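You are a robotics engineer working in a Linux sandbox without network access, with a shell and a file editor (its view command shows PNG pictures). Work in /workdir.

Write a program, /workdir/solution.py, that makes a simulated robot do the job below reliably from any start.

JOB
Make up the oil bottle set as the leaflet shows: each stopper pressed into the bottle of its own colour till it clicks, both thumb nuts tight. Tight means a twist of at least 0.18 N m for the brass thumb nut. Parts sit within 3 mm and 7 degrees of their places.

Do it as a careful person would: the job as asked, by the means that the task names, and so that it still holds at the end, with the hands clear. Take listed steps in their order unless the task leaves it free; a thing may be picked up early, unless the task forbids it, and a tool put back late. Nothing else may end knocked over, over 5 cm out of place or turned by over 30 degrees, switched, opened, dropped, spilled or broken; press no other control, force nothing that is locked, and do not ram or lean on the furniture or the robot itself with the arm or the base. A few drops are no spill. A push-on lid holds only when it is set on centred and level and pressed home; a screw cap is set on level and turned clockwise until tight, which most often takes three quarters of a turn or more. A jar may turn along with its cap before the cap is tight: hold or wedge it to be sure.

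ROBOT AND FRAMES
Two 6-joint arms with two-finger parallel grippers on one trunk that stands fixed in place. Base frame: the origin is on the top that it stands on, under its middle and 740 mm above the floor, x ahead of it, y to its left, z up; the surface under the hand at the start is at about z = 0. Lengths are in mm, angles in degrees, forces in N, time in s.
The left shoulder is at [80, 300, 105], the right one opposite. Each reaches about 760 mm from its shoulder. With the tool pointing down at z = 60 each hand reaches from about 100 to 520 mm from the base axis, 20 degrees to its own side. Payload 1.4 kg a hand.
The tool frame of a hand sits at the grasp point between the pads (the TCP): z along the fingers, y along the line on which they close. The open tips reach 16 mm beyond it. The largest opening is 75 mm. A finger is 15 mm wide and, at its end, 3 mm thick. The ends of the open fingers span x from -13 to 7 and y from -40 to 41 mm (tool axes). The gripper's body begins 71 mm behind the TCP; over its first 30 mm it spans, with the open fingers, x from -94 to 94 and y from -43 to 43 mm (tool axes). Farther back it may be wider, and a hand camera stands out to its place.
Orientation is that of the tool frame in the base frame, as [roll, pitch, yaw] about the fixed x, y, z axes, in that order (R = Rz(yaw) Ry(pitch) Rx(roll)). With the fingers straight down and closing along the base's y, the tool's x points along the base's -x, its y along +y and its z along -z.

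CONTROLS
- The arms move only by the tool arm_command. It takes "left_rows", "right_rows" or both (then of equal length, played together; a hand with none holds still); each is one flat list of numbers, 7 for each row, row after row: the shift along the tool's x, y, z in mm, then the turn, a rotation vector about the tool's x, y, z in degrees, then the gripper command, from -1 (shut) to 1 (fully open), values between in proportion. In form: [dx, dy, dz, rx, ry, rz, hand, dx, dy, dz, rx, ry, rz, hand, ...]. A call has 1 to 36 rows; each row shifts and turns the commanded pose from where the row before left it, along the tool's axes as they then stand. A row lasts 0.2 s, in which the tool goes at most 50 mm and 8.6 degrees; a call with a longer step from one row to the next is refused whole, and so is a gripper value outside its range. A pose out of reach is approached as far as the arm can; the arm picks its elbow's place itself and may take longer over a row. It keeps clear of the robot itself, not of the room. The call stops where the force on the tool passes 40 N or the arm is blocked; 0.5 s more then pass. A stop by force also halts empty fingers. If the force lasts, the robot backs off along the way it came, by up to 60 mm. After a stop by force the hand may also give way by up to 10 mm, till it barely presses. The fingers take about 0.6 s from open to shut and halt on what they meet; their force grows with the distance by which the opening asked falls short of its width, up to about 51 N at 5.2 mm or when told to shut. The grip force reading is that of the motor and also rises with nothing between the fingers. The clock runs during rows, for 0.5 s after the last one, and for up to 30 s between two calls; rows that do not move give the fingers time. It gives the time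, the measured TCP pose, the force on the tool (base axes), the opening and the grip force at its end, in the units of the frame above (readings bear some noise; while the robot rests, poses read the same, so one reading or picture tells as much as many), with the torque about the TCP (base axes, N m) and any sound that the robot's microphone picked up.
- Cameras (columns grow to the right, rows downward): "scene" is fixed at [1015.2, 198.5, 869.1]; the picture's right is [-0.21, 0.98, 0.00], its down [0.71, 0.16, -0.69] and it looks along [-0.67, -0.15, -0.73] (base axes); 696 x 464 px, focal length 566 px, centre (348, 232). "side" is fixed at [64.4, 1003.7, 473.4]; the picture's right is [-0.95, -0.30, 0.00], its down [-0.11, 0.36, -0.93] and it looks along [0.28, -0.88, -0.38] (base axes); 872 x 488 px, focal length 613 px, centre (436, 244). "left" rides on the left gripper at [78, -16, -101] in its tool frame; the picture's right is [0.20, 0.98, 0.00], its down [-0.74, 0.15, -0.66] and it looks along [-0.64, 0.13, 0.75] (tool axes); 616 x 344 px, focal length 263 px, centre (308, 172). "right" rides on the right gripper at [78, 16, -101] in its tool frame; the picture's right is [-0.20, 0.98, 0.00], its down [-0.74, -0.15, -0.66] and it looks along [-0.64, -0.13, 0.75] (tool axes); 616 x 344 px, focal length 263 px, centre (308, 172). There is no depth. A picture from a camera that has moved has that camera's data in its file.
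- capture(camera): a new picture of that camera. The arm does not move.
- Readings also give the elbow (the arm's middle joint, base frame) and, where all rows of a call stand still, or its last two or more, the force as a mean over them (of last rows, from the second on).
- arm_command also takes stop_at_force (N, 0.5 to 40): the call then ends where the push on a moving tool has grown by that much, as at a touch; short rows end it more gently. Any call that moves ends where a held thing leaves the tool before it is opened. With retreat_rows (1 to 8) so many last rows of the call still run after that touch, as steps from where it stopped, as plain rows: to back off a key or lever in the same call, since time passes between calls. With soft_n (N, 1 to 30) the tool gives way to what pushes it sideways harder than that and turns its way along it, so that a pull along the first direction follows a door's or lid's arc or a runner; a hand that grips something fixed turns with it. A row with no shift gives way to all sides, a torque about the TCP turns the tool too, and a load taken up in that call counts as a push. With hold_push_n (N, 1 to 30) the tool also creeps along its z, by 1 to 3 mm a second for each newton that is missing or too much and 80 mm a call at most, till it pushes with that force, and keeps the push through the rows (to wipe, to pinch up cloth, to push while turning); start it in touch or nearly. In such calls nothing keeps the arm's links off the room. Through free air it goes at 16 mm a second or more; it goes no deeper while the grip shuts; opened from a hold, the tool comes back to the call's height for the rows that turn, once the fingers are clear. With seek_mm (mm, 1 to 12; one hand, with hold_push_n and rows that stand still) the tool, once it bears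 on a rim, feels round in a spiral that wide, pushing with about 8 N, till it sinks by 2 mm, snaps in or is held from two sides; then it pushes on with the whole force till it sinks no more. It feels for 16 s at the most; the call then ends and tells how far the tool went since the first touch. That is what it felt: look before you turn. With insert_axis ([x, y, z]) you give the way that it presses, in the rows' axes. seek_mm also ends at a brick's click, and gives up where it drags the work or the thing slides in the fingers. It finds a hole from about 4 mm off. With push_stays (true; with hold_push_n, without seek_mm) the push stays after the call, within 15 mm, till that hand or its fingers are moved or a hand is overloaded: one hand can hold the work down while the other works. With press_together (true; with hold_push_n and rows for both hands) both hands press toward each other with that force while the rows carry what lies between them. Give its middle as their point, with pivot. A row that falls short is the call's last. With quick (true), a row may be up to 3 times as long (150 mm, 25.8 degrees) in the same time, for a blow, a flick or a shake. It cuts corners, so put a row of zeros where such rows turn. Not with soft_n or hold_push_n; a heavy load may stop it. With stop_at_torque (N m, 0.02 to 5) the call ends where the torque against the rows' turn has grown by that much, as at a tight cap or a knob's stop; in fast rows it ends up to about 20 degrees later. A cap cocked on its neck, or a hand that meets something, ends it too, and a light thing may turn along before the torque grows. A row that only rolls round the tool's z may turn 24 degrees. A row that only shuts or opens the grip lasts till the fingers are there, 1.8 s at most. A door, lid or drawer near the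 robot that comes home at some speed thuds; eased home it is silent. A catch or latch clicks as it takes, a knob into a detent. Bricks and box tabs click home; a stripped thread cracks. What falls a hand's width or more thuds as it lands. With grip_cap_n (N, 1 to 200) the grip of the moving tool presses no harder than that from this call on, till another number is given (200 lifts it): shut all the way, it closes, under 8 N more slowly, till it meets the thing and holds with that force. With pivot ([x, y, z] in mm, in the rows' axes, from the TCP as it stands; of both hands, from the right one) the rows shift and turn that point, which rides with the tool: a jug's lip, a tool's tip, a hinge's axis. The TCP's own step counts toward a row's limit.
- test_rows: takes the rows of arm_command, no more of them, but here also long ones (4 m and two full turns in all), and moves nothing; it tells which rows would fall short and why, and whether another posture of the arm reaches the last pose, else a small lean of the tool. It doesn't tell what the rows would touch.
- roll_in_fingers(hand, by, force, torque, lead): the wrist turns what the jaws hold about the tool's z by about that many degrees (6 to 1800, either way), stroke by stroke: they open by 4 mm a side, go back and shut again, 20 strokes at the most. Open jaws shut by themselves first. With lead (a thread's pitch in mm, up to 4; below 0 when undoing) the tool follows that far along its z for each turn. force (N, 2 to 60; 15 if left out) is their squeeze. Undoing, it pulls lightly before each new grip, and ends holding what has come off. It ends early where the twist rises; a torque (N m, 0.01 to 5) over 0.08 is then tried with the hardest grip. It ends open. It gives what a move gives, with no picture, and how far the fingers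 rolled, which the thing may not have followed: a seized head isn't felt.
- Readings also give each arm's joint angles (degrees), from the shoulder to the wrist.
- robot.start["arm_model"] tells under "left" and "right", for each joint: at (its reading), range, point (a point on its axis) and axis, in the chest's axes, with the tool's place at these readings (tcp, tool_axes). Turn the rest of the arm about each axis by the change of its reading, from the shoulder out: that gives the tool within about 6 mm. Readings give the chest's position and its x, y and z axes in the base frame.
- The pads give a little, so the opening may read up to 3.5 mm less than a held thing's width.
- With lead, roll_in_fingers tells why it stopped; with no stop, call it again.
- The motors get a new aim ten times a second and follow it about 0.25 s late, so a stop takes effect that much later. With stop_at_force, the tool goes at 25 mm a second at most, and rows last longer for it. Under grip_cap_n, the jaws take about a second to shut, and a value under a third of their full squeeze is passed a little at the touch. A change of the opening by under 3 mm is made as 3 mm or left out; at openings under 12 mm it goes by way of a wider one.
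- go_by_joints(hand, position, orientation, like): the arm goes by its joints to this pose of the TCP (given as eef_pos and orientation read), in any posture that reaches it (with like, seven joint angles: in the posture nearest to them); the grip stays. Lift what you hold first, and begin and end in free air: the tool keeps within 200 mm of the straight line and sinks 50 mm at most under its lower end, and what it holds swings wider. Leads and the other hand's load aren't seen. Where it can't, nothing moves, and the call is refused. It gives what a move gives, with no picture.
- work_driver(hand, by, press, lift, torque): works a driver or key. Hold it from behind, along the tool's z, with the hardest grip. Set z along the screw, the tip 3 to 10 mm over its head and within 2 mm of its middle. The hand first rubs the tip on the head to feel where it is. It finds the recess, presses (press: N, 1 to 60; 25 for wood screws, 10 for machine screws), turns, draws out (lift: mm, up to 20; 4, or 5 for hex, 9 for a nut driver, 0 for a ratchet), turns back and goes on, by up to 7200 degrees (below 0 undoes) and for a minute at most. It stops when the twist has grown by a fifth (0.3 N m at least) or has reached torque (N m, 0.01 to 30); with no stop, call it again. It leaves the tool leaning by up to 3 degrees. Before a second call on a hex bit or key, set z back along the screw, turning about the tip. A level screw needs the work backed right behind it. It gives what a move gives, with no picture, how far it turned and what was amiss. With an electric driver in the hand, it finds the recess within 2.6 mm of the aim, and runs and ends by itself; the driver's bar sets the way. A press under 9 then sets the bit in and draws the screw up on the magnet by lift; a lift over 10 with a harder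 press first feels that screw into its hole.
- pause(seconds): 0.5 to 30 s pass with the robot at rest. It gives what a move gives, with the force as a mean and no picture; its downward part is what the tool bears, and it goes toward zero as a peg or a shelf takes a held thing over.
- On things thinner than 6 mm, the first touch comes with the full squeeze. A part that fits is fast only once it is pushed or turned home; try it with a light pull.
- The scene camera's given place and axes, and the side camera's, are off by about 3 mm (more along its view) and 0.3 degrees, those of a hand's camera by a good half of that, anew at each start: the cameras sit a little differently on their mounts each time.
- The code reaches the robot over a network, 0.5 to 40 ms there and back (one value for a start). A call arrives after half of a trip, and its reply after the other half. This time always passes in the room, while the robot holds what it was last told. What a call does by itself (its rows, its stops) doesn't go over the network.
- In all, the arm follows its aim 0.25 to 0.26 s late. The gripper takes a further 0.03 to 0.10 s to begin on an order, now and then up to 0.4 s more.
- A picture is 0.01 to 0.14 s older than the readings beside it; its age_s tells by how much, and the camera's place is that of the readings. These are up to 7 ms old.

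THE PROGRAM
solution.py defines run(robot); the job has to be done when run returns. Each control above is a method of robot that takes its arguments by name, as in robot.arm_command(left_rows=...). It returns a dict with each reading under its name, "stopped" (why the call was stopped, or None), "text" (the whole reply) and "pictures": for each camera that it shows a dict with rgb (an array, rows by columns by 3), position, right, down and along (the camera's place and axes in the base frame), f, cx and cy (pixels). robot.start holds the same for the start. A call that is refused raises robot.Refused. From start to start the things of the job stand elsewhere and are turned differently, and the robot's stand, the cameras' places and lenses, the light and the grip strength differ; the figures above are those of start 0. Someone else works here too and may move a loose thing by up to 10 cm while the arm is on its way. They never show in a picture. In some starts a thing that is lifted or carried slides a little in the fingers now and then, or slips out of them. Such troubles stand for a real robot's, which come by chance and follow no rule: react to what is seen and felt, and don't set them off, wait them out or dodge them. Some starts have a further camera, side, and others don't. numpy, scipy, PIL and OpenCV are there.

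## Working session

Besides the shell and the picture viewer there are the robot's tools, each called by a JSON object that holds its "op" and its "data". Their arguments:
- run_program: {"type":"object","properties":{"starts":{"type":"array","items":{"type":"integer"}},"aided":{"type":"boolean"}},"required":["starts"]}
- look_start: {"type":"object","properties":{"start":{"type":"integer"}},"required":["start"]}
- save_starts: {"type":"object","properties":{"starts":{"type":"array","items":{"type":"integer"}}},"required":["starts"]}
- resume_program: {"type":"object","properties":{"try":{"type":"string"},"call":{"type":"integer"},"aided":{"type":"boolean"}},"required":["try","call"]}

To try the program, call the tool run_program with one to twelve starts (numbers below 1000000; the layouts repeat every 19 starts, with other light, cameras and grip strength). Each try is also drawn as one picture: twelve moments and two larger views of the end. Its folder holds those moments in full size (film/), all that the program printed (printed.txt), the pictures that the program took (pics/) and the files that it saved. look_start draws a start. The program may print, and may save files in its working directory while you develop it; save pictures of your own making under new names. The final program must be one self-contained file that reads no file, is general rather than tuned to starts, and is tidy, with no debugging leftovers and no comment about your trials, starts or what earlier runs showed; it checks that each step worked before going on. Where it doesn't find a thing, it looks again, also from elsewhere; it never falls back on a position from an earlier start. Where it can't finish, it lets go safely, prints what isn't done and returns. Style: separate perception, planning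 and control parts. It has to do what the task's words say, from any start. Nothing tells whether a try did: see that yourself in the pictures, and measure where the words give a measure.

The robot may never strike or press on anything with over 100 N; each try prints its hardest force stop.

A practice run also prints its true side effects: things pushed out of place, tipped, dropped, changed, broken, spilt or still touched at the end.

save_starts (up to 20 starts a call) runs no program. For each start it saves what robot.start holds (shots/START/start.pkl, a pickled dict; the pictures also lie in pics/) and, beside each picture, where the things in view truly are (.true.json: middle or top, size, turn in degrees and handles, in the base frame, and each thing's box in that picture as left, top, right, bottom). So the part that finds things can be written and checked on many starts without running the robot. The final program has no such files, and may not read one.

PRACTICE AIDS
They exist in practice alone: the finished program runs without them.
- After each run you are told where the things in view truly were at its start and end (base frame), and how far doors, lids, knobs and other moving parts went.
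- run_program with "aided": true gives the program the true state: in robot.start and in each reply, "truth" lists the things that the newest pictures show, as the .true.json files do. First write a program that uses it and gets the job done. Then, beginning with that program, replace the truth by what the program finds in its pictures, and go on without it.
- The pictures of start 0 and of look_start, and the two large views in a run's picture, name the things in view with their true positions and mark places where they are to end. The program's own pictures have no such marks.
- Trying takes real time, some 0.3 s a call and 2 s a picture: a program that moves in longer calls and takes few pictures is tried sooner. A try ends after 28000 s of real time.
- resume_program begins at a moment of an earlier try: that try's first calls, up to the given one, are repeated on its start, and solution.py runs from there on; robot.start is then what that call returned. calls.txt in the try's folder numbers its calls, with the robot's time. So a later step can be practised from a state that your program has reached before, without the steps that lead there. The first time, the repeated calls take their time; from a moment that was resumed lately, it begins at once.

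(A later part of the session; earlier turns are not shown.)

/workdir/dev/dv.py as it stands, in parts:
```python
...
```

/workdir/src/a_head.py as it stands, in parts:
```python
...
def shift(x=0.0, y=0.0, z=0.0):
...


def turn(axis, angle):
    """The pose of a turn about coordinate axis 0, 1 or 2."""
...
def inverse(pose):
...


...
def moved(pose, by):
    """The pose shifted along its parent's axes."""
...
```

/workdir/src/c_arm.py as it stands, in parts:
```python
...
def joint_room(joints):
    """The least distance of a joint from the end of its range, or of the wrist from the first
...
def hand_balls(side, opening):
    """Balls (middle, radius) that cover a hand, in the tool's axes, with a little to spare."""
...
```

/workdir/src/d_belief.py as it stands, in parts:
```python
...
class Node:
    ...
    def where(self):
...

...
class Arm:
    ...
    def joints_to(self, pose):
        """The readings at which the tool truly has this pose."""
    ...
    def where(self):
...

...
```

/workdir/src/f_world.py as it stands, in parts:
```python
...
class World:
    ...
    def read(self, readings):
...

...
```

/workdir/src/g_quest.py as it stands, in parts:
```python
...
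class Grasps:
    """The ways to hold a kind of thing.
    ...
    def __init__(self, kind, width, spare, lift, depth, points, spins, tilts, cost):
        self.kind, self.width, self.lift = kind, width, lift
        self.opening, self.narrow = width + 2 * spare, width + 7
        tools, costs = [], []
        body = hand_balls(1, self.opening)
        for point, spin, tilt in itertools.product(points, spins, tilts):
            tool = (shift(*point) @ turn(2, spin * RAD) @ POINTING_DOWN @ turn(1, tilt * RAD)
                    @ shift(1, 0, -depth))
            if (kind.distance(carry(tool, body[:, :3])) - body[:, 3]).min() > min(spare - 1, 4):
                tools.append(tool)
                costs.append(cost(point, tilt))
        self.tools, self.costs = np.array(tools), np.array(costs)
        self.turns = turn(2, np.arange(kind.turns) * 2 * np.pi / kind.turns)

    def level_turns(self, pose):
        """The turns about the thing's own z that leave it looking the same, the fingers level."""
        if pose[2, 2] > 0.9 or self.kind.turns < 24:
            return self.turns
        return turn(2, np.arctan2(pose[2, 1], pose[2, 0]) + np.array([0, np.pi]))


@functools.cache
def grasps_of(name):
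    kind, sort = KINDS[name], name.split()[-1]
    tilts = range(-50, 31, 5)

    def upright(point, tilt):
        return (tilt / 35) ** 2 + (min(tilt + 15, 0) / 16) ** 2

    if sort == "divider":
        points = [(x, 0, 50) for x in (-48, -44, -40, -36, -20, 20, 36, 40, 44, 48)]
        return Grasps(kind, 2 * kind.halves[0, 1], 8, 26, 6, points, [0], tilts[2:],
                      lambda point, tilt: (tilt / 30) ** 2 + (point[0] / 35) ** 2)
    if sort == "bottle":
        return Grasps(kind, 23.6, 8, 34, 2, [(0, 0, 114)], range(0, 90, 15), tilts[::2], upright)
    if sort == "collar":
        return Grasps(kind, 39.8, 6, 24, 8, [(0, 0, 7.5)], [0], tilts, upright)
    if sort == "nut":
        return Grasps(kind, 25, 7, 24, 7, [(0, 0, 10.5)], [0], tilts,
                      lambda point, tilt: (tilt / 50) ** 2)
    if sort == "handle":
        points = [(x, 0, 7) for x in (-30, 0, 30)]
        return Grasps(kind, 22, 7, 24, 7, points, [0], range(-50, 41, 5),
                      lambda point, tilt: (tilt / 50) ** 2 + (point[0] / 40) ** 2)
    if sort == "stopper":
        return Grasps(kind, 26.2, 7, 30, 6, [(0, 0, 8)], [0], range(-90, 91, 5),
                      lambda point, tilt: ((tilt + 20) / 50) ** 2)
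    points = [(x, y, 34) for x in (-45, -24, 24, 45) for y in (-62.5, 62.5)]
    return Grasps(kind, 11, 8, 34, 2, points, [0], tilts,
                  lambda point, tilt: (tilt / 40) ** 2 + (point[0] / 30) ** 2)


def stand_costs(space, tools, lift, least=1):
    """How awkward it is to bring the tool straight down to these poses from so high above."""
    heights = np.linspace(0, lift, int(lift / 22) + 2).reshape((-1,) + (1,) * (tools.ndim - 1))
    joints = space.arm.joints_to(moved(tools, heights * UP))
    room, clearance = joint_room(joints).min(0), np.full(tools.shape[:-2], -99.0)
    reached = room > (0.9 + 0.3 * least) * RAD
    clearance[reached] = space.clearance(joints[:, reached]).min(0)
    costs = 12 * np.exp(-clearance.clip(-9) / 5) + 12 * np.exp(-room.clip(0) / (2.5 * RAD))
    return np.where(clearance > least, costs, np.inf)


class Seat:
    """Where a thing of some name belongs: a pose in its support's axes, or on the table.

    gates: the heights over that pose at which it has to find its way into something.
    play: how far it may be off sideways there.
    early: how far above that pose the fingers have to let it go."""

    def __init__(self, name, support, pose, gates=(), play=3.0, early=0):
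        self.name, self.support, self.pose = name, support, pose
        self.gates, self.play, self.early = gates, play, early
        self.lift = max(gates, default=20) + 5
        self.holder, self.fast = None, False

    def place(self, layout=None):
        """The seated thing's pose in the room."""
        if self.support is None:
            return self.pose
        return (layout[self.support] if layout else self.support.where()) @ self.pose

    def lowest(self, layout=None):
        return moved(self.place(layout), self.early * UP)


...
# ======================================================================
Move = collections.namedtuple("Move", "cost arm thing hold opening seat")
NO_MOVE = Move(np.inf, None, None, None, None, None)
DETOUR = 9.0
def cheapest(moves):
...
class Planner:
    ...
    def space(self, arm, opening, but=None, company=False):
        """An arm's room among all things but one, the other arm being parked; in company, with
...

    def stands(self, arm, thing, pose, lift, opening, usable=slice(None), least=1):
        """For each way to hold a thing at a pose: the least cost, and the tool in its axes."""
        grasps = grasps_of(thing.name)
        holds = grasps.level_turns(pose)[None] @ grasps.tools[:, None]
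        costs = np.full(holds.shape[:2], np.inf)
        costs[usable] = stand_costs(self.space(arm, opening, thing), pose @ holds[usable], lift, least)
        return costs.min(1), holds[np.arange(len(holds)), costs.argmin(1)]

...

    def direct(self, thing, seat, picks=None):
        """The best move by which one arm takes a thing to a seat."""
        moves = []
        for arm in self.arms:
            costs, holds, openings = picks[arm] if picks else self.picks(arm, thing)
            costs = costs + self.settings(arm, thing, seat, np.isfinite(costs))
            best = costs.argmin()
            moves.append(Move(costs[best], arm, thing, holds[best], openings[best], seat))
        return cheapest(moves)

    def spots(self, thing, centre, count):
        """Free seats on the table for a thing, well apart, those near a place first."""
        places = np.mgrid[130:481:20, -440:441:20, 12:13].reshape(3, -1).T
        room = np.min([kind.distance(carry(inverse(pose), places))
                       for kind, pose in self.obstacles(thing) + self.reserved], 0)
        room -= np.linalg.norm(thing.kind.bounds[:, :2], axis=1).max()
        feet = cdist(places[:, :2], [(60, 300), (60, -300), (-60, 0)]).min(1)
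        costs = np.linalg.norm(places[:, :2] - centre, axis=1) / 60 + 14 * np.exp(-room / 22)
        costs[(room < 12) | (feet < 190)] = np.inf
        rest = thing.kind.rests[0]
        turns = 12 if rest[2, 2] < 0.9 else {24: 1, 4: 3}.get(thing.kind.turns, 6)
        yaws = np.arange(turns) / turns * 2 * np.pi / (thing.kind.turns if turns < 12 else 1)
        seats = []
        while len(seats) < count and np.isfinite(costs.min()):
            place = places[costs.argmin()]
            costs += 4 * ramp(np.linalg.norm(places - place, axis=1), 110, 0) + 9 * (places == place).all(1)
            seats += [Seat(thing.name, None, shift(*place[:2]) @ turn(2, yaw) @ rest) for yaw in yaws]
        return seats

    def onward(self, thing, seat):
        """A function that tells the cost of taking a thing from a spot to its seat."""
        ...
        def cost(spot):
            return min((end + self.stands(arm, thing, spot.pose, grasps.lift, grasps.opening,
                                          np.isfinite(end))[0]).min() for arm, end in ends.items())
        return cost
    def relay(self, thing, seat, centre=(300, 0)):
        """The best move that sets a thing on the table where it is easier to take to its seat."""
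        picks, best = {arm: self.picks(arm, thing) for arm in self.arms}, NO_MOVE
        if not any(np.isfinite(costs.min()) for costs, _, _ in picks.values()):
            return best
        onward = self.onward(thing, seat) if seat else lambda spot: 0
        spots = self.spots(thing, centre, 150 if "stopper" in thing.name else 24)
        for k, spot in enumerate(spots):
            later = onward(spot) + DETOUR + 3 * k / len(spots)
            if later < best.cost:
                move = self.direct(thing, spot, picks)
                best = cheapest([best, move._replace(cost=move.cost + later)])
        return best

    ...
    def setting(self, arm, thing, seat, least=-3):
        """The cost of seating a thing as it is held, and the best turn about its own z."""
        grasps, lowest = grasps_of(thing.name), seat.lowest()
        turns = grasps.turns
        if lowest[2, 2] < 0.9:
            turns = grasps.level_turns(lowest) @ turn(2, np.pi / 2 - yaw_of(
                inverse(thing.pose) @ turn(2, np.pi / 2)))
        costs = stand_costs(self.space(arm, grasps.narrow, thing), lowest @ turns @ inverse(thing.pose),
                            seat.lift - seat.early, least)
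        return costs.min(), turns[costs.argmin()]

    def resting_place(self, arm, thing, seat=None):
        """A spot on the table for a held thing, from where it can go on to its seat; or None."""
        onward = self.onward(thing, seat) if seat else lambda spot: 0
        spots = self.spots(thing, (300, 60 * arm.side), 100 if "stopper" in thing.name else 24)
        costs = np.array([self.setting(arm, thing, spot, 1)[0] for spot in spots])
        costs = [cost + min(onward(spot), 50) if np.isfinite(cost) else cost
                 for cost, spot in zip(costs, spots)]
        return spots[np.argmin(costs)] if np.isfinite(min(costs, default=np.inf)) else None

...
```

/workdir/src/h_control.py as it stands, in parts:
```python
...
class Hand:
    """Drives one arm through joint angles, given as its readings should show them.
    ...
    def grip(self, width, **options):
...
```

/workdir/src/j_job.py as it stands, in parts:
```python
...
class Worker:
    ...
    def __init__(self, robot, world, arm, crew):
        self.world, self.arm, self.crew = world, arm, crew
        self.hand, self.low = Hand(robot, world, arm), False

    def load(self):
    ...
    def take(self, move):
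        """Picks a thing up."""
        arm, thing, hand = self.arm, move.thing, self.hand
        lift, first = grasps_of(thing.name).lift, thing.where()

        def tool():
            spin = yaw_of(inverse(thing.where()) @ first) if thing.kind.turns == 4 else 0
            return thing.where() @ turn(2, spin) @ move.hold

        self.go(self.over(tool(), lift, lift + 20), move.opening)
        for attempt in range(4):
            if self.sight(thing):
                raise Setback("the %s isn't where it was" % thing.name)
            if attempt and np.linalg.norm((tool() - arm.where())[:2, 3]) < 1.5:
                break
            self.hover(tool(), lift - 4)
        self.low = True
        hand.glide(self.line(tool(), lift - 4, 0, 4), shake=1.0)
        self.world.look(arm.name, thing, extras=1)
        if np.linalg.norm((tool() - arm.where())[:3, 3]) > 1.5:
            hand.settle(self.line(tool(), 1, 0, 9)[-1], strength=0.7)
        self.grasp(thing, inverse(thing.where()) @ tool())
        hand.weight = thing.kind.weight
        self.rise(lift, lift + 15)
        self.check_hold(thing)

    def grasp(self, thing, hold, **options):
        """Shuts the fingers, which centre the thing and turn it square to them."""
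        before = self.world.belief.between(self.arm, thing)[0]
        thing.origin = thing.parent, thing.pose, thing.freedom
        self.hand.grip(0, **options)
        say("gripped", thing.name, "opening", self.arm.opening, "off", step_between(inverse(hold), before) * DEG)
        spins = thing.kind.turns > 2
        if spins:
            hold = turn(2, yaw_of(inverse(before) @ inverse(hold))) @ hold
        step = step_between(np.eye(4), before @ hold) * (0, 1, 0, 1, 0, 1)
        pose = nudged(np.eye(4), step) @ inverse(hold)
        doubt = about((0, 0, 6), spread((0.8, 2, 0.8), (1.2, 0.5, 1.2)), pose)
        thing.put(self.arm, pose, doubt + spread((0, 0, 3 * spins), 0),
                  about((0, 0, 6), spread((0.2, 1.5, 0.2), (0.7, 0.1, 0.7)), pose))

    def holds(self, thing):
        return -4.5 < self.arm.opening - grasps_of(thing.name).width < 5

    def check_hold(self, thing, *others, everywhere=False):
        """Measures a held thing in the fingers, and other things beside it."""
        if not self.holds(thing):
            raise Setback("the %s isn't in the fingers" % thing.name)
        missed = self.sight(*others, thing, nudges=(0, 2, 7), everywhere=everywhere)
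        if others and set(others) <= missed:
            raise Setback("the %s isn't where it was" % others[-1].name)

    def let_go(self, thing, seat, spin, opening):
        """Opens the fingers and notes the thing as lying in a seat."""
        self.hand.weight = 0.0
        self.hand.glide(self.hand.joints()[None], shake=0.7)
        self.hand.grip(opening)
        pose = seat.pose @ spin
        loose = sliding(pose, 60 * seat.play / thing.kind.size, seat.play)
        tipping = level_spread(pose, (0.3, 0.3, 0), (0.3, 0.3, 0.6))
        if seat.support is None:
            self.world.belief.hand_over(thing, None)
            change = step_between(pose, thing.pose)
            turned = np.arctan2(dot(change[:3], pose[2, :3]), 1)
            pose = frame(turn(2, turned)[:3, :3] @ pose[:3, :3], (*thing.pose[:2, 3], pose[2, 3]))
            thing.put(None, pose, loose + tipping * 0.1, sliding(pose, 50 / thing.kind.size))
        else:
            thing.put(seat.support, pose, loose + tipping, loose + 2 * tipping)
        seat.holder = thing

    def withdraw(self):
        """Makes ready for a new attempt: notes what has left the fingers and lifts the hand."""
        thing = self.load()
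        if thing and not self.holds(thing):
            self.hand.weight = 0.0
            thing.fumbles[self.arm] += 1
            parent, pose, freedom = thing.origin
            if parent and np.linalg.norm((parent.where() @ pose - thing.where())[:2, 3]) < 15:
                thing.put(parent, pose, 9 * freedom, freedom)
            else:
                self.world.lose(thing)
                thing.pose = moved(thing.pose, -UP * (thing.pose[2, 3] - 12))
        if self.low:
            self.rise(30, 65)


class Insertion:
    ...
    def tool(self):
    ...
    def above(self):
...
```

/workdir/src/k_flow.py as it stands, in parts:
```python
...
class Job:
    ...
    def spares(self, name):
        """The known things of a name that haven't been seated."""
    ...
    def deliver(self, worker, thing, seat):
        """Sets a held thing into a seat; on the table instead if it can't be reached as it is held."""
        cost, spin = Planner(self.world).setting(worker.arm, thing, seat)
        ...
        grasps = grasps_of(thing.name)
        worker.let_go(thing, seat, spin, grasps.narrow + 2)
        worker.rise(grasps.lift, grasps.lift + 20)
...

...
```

View /workdir/v/a.png

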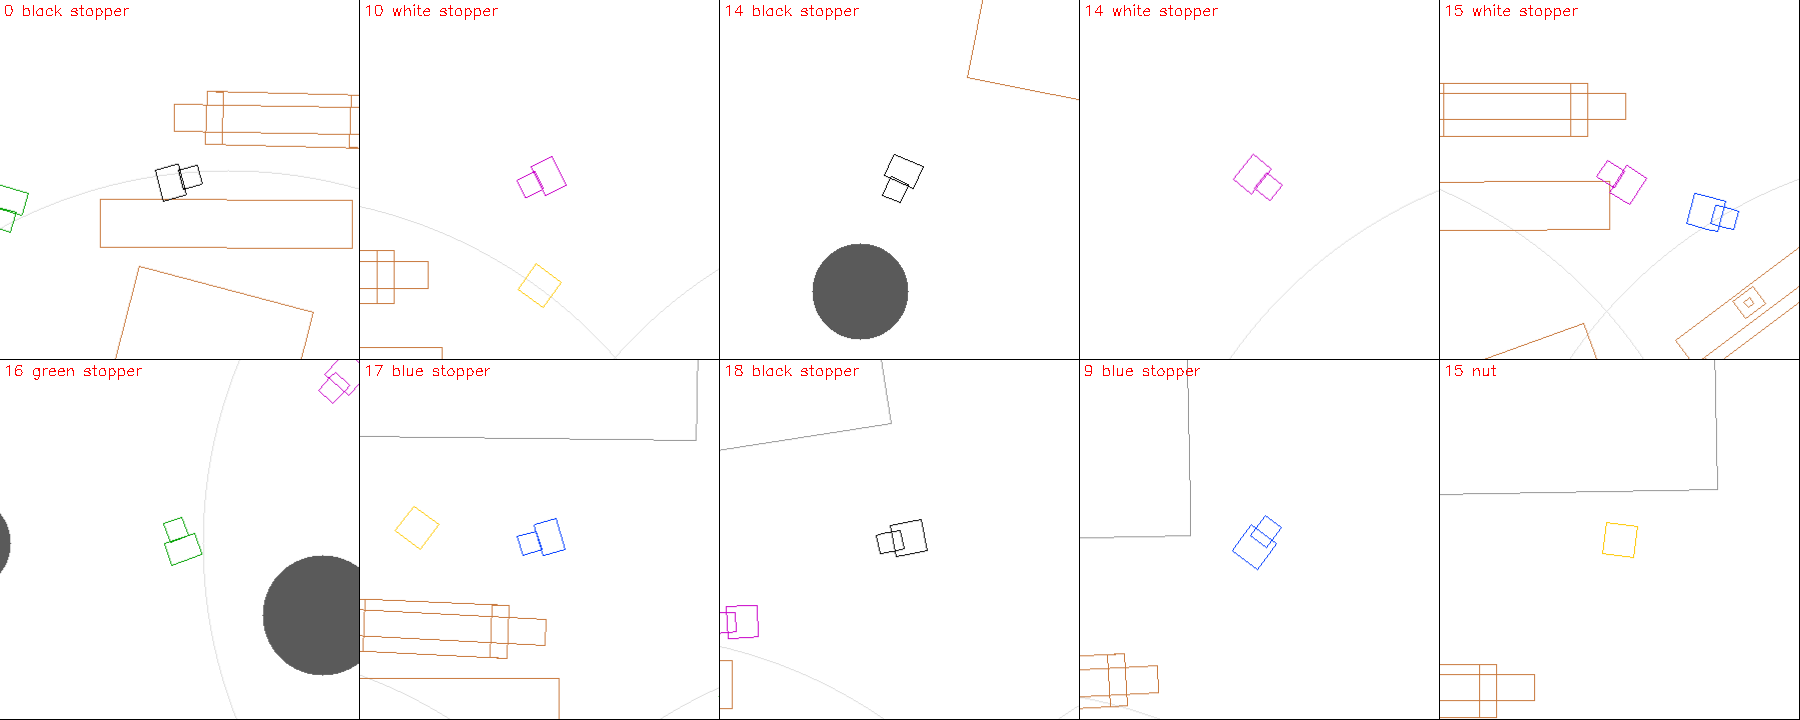

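```bash
cd /workdir; python3 - <<'EOF'
p='/workdir/src/g_quest.py';s=open(p).read()
a=s.index('''
    def level_turns(self''');b=s.index('@functools.cache')
s=s[:a]+'''
    def add(self, tool, cost, width):
        self.tools = np.concatenate([self.tools, tool[None]])
        self.costs, self.widths = np.r_[self.costs, cost], np.r_[self.widths, width]


'''+s[b:]
s=s.replace('''        self.kind, self.width, self.lift = kind, width, lift
        self.opening, self.narrow = width + 2 * spare, width + 7
        tools, costs = [], []
        body = hand_balls(1, self.opening)
''','''        self.kind, self.spare, self.lift = kind, spare, lift
        self.turns = turn(2, np.arange(kind.turns) * 2 * np.pi / kind.turns)
        self.tools, self.costs, self.widths = np.zeros((0, 4, 4)), np.zeros(0), np.zeros(0)
        body = hand_balls(1, width + 2 * spare)
''')
s=s.replace('''                tools.append(tool)
                costs.append(cost(point, tilt))
        self.tools, self.costs = np.array(tools), np.array(costs)
        self.turns = turn(2, np.arange(kind.turns) * 2 * np.pi / kind.turns)
''','''                self.add(tool, cost(point, tilt), width)
''')
s=s.replace('''        return Grasps(kind, 26.2, 7, 30, 6, [(0, 0, 8)], [0], range(-90, 91, 5),
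                      lambda point, tilt: ((tilt + 20) / 50) ** 2)
''','''        grasps = Grasps(kind, 26.2, 7, 30, 6, [(0, 0, 8)], [0], range(-150, 151, 6),
                        lambda point, tilt: min(((tilt + 20) / 50) ** 2, 3))
        for end in (-1, 1):
            grasps.add(shift(z=1) @ turn(0, end * np.pi / 2) @ shift(1, 0, -7), 5, 34)
        return grasps
''')
a=s.index('def stand_costs(');b=s.index('class Seat:')
s=s[:a]+'''def stand_costs(space, tools, lift, least=1):
    """How awkward it is to bring the tool straight down to these poses from so high above."""
    costs = np.full(tools.shape[:-2], np.inf)
    open_to = (tools[..., 2, 2] < -0.15) & (np.abs(tools[..., 2, 1]) < 0.6)
    tools, heights = tools[open_to], np.linspace(0, lift, int(lift / 25) + 2)
    joints = space.arm.joints_to(moved(tools, heights[:, None, None] * UP))
    room = joint_room(joints).min(0)
    clearance = np.where(room > (0.9 + 0.3 * least) * RAD, FAR, -99.0)
    for level in joints:
        left = clearance > least
        clearance[left] = np.minimum(clearance[left], space.clearance(level[left]))
    costs[open_to] = np.where(clearance > least, 12 * np.exp(-clearance.clip(-9) / 5)
                              + 12 * np.exp(-room.clip(0) / (2.5 * RAD)) + 14 * tools[:, 2, 1] ** 2, np.inf)
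    return costs


'''+s[b:]
a=s.index('    def stands(');b=s.index('    def direct(')
s=s[:a]+'''    def stands(self, arm, thing, pose, lift, spare, usable=True, least=1):
        """For each way to hold a thing at a pose: the least cost, and the tool in its axes."""
        grasps = grasps_of(thing.name)
        holds = grasps.turns[None] @ grasps.tools[:, None]
        costs = np.full(holds.shape[:2], np.inf)
        for width in set(grasps.widths[usable & (grasps.widths > 0)]):
            chosen = usable & (grasps.widths == width)
            costs[chosen] = stand_costs(self.space(arm, width + 2 * spare, thing),
                                        pose @ holds[chosen], lift, least)
        return costs.min(1), holds[np.arange(len(holds)), costs.argmin(1)]

    def picks(self, arm, thing):
        """The costs, holds and spare openings for picking a thing up, narrow in a tight place."""
        grasps, pose = grasps_of(thing.name), self.layout[thing]
        costs, holds = self.stands(arm, thing, pose, grasps.lift, grasps.spare)
        tight, others = self.stands(arm, thing, pose, grasps.lift, NARROW, costs > 8, -1.5)
        narrow = tight + 4 < costs
        return (np.where(narrow, tight + 4, costs) + grasps.costs + 3 * thing.fumbles[arm],
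                np.where(narrow[:, None, None], others, holds),
                np.where(narrow, NARROW, grasps.spare))

    def settings(self, arm, thing, seat, usable=True):
        """The cost of seating a thing, for each way to hold it."""
        return self.stands(arm, thing, seat.lowest(self.layout), seat.lift - seat.early, NARROW,
                           usable)[0]

'''+s[b:]
s=s.replace('''            costs, holds, openings = picks[arm]''','''            costs, holds, spares = picks[arm]''')
s=s.replace('''holds[best], openings[best], seat))''','''holds[best],
                              grasps_of(thing.name).widths[best], spares[best], seat))''')
s=s.replace('"cost arm thing hold opening seat")\nNO_MOVE = Move(np.inf, None, None, None, None, None)','"cost arm thing hold width spare seat")\nNO_MOVE = Move(np.inf, *[None] * 6)\nNARROW = 3.5')
s=s.replace("grasps.lift, grasps.opening,\n","grasps.lift, grasps.spare,\n")
s=s.replace('''        rest = thing.kind.rests[0]
        turns = 12 if rest[2, 2] < 0.9 else {24: 1, 4: 3}.get(thing.kind.turns, 6)
        yaws = np.arange(turns) / turns * 2 * np.pi / (thing.kind.turns if turns < 12 else 1)
''','''        rests = thing.kind.rests
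        yaws = np.arange(0, 360 / (1 if len(rests) > 1 else thing.kind.turns), 30) * RAD
        poses = [turn(2, yaw) @ rest for yaw in yaws for rest in rests]
''')
s=s.replace('''        while len(seats) < count and np.isfinite(costs.min()):''','''        while len(seats) < count * len(poses) and np.isfinite(costs.min()):''')
s=s.replace('''shift(*place[:2]) @ turn(2, yaw) @ rest) for yaw in yaws]''','''shift(*place[:2]) @ pose) for pose in poses]''')
s=s.replace('''150 if "stopper" in thing.name else 24)''','''10)''').replace('''100 if "stopper" in thing.name else 24)''','''10)''')
s=s.replace('''            later = onward(spot) + DETOUR + 3 * k / len(spots)
            if later < best.cost:
                move = self.direct(thing, spot, picks)
                best = cheapest([best, move._replace(cost=move.cost + later)])
''','''            if k > 0.3 * len(spots) and best.cost < least + DETOUR + 13:
                break
            move = self.direct(thing, spot, picks)
            cost = move.cost + DETOUR + 3 * k / len(spots)
            if cost < best.cost:
                best = cheapest([best, move._replace(cost=cost + onward(spot))])
''')
s=s.replace('''        if not any(np.isfinite(costs.min()) for costs, _, _ in picks.values()):
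''','''        least = min(costs.min() for costs, _, _ in picks.values())
        if not np.isfinite(least):
''')
a=s.index('        grasps, lowest = grasps_of(thing.name), seat.lowest()');b=s.index('    def resting_place')
s=s[:a]+'''        turns = grasps_of(thing.name).turns
        costs = stand_costs(self.space(arm, arm.opening + 2 * NARROW, thing),
                            seat.lowest() @ turns @ inverse(thing.pose), seat.lift - seat.early, least)
        return costs.min(), turns[costs.argmin()]

'''+s[b:]
open(p,'w').write(s)
p='/workdir/src/j_job.py';s=open(p).read()
s=s.replace("lift, lift + 20), move.opening)","lift, lift + 20), move.width + 2 * move.spare)")
s=s.replace("self.grasp(thing, inverse(thing.where()) @ tool())","self.grasp(thing, inverse(thing.where()) @ tool(), move.width)")
s=s.replace("def grasp(self, thing, hold, **options):","def grasp(self, thing, hold, width, **options):")
s=s.replace("        thing.origin = thing.parent, thing.pose, thing.freedom\n","        self.origin, self.width = (thing.parent, thing.pose, thing.freedom), width\n")
s=s.replace("parent, pose, freedom = thing.origin","parent, pose, freedom = self.origin")
s=s.replace("self.hand, self.low = Hand(robot, world, arm), False","self.hand, self.low = Hand(robot, world, arm), False\n        self.origin = self.width = None")
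s=s.replace('''    def holds(self, thing):
        return -4.5 < self.arm.opening - grasps_of(thing.name).width < 5''','''    def holds(self):
        return -4.5 < self.arm.opening - self.width < 5''').replace("self.holds(thing)","self.holds()")
s=s.replace("def let_go(self, thing, seat, spin, opening):","def let_go(self, thing, seat, spin):").replace("self.hand.grip(opening)","self.hand.grip(self.width + 2 * NARROW + 1)")
s=s.replace('''        spins = thing.kind.turns > 2
''','''        spins = thing.kind.turns > 2 and abs(hold[2, 1]) < 0.5
''')
open(p,'w').write(s)
p='/workdir/src/k_flow.py';s=open(p).read()
s=s.replace("worker.let_go(thing, seat, spin, grasps.narrow + 2)","worker.let_go(thing, seat, spin)")
open(p,'w').write(s)
EOF
python3 -m cProfile -s tottime dev/sim.py "[0]" | head -22
```

```text
 0 25+6s (290,-80|160) Cl1 L11 L2 R3 R2 R2 R4 R5 R6 L6 L6 L>L7 L10 L12 L10 L1 R7 L7
         6071775 function calls (6035506 primitive calls) in 31.302 seconds

   Ordered by: internal time

   ncalls  tottime  percall  cumtime  percall filename:lineno(function)
   401575   12.780    0.000   12.780    0.000 {method 'reduce' of 'numpy.ufunc' objects}
    49564    5.771    0.000   13.985    0.000 b_shapes.py:267(distance)
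     2305    2.415    0.001   26.773    0.012 g_plan.py:36(_gaps)
    52891    2.157    0.000    5.229    0.000 g_plan.py:46(near)
   168017    1.572    0.000    1.727    0.000 a_head.py:67(carry)
    52075    0.870    0.000    3.934    0.000 _linalg.py:2623(norm)
     8796    0.840    0.000    1.739    0.000 c_arm.py:16(link_poses)
    55798    0.692    0.000    0.839    0.000 a_head.py:53(turn)
   112083    0.401    0.000    0.401    0.000 {method 'nonzero' of 'numpy.ndarray' objects}
     5443    0.213    0.000    2.287    0.000 c_arm.py:66(weight_torques)
     1046    0.164    0.000    0.287    0.000 c_arm.py:31(joints_for)
     4611    0.153    0.000    0.153    0.000 {built-in method scipy.spatial._distance_pybind.cdist_euclidean}
     3964    0.138    0.000    0.390    0.000 c_arm.py:49(joint_room)
    50277    0.123    0.000    0.343    0.000 a_head.py:38(frame)
    76329    0.112    0.000    0.151    0.000 _twodim_base_impl.py:176(eye)
   238850    0.099    0.000    0.605    0.000 fromnumeric.py:51(_wrapfunc)
```

```bash
cd /workdir; ls; wc -l src/*.py dev/*.py; cat solution.py
```

```text
dev
pics
runs
shots
solution.py
src
start0
v
   108 src/a_head.py
   319 src/b_shapes.py
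   135 src/c_arm.py
   182 src/d_belief.py
   300 src/e_vision.py
   338 src/f_world.py
   134 src/g_plan.py
   355 src/g_quest.py
    89 src/h_control.py
   268 src/j_job.py
   173 src/k_flow.py
    67 dev/base0.py
    39 dev/boxpose.py
    20 dev/by1.py
     1 dev/cfg.py
    47 dev/col1.py
     7 dev/crop.py
    33 dev/dbg.py
    28 dev/det1.py
    19 dev/dv.py
    20 dev/err1.py
    30 dev/err2.py
    91 dev/fit1.py
    34 dev/fit2.py
    18 dev/fs1.py
    41 dev/fs2.py
    77 dev/fs3.py
    22 dev/fz1.py
    18 dev/fz2.py
    16 dev/g1.py
    19 dev/g2.py
    18 dev/g3.py
     8 dev/h1.py
    14 dev/kin0.py
    21 dev/lay.py
    26 dev/lb1.py
    14 dev/lg1.py
    17 dev/lg2.py
     3 dev/lib.py
     6 dev/lt.py
    13 dev/m.py
    17 dev/mont.py
    12 dev/ortho.py
    11 dev/ov.py
    13 dev/pd1.py
    15 dev/plot.py
    24 dev/pr1.py
    26 dev/pr2.py
     7 dev/pr3.py
    65 dev/pr4.py
    24 dev/rec.py
    27 dev/rp.py
    13 dev/shapes1.py
    36 dev/shapes2.py
    38 dev/sim.py
    12 dev/sv.py
     8 dev/t1.py
     9 dev/t2.py
    13 dev/t3.py
     1 dev/tmp_paint.py
    13 dev/tr.py
  3572 total
import sys; sys.path.insert(0,'/workdir/dev')
from pr4 import run
```

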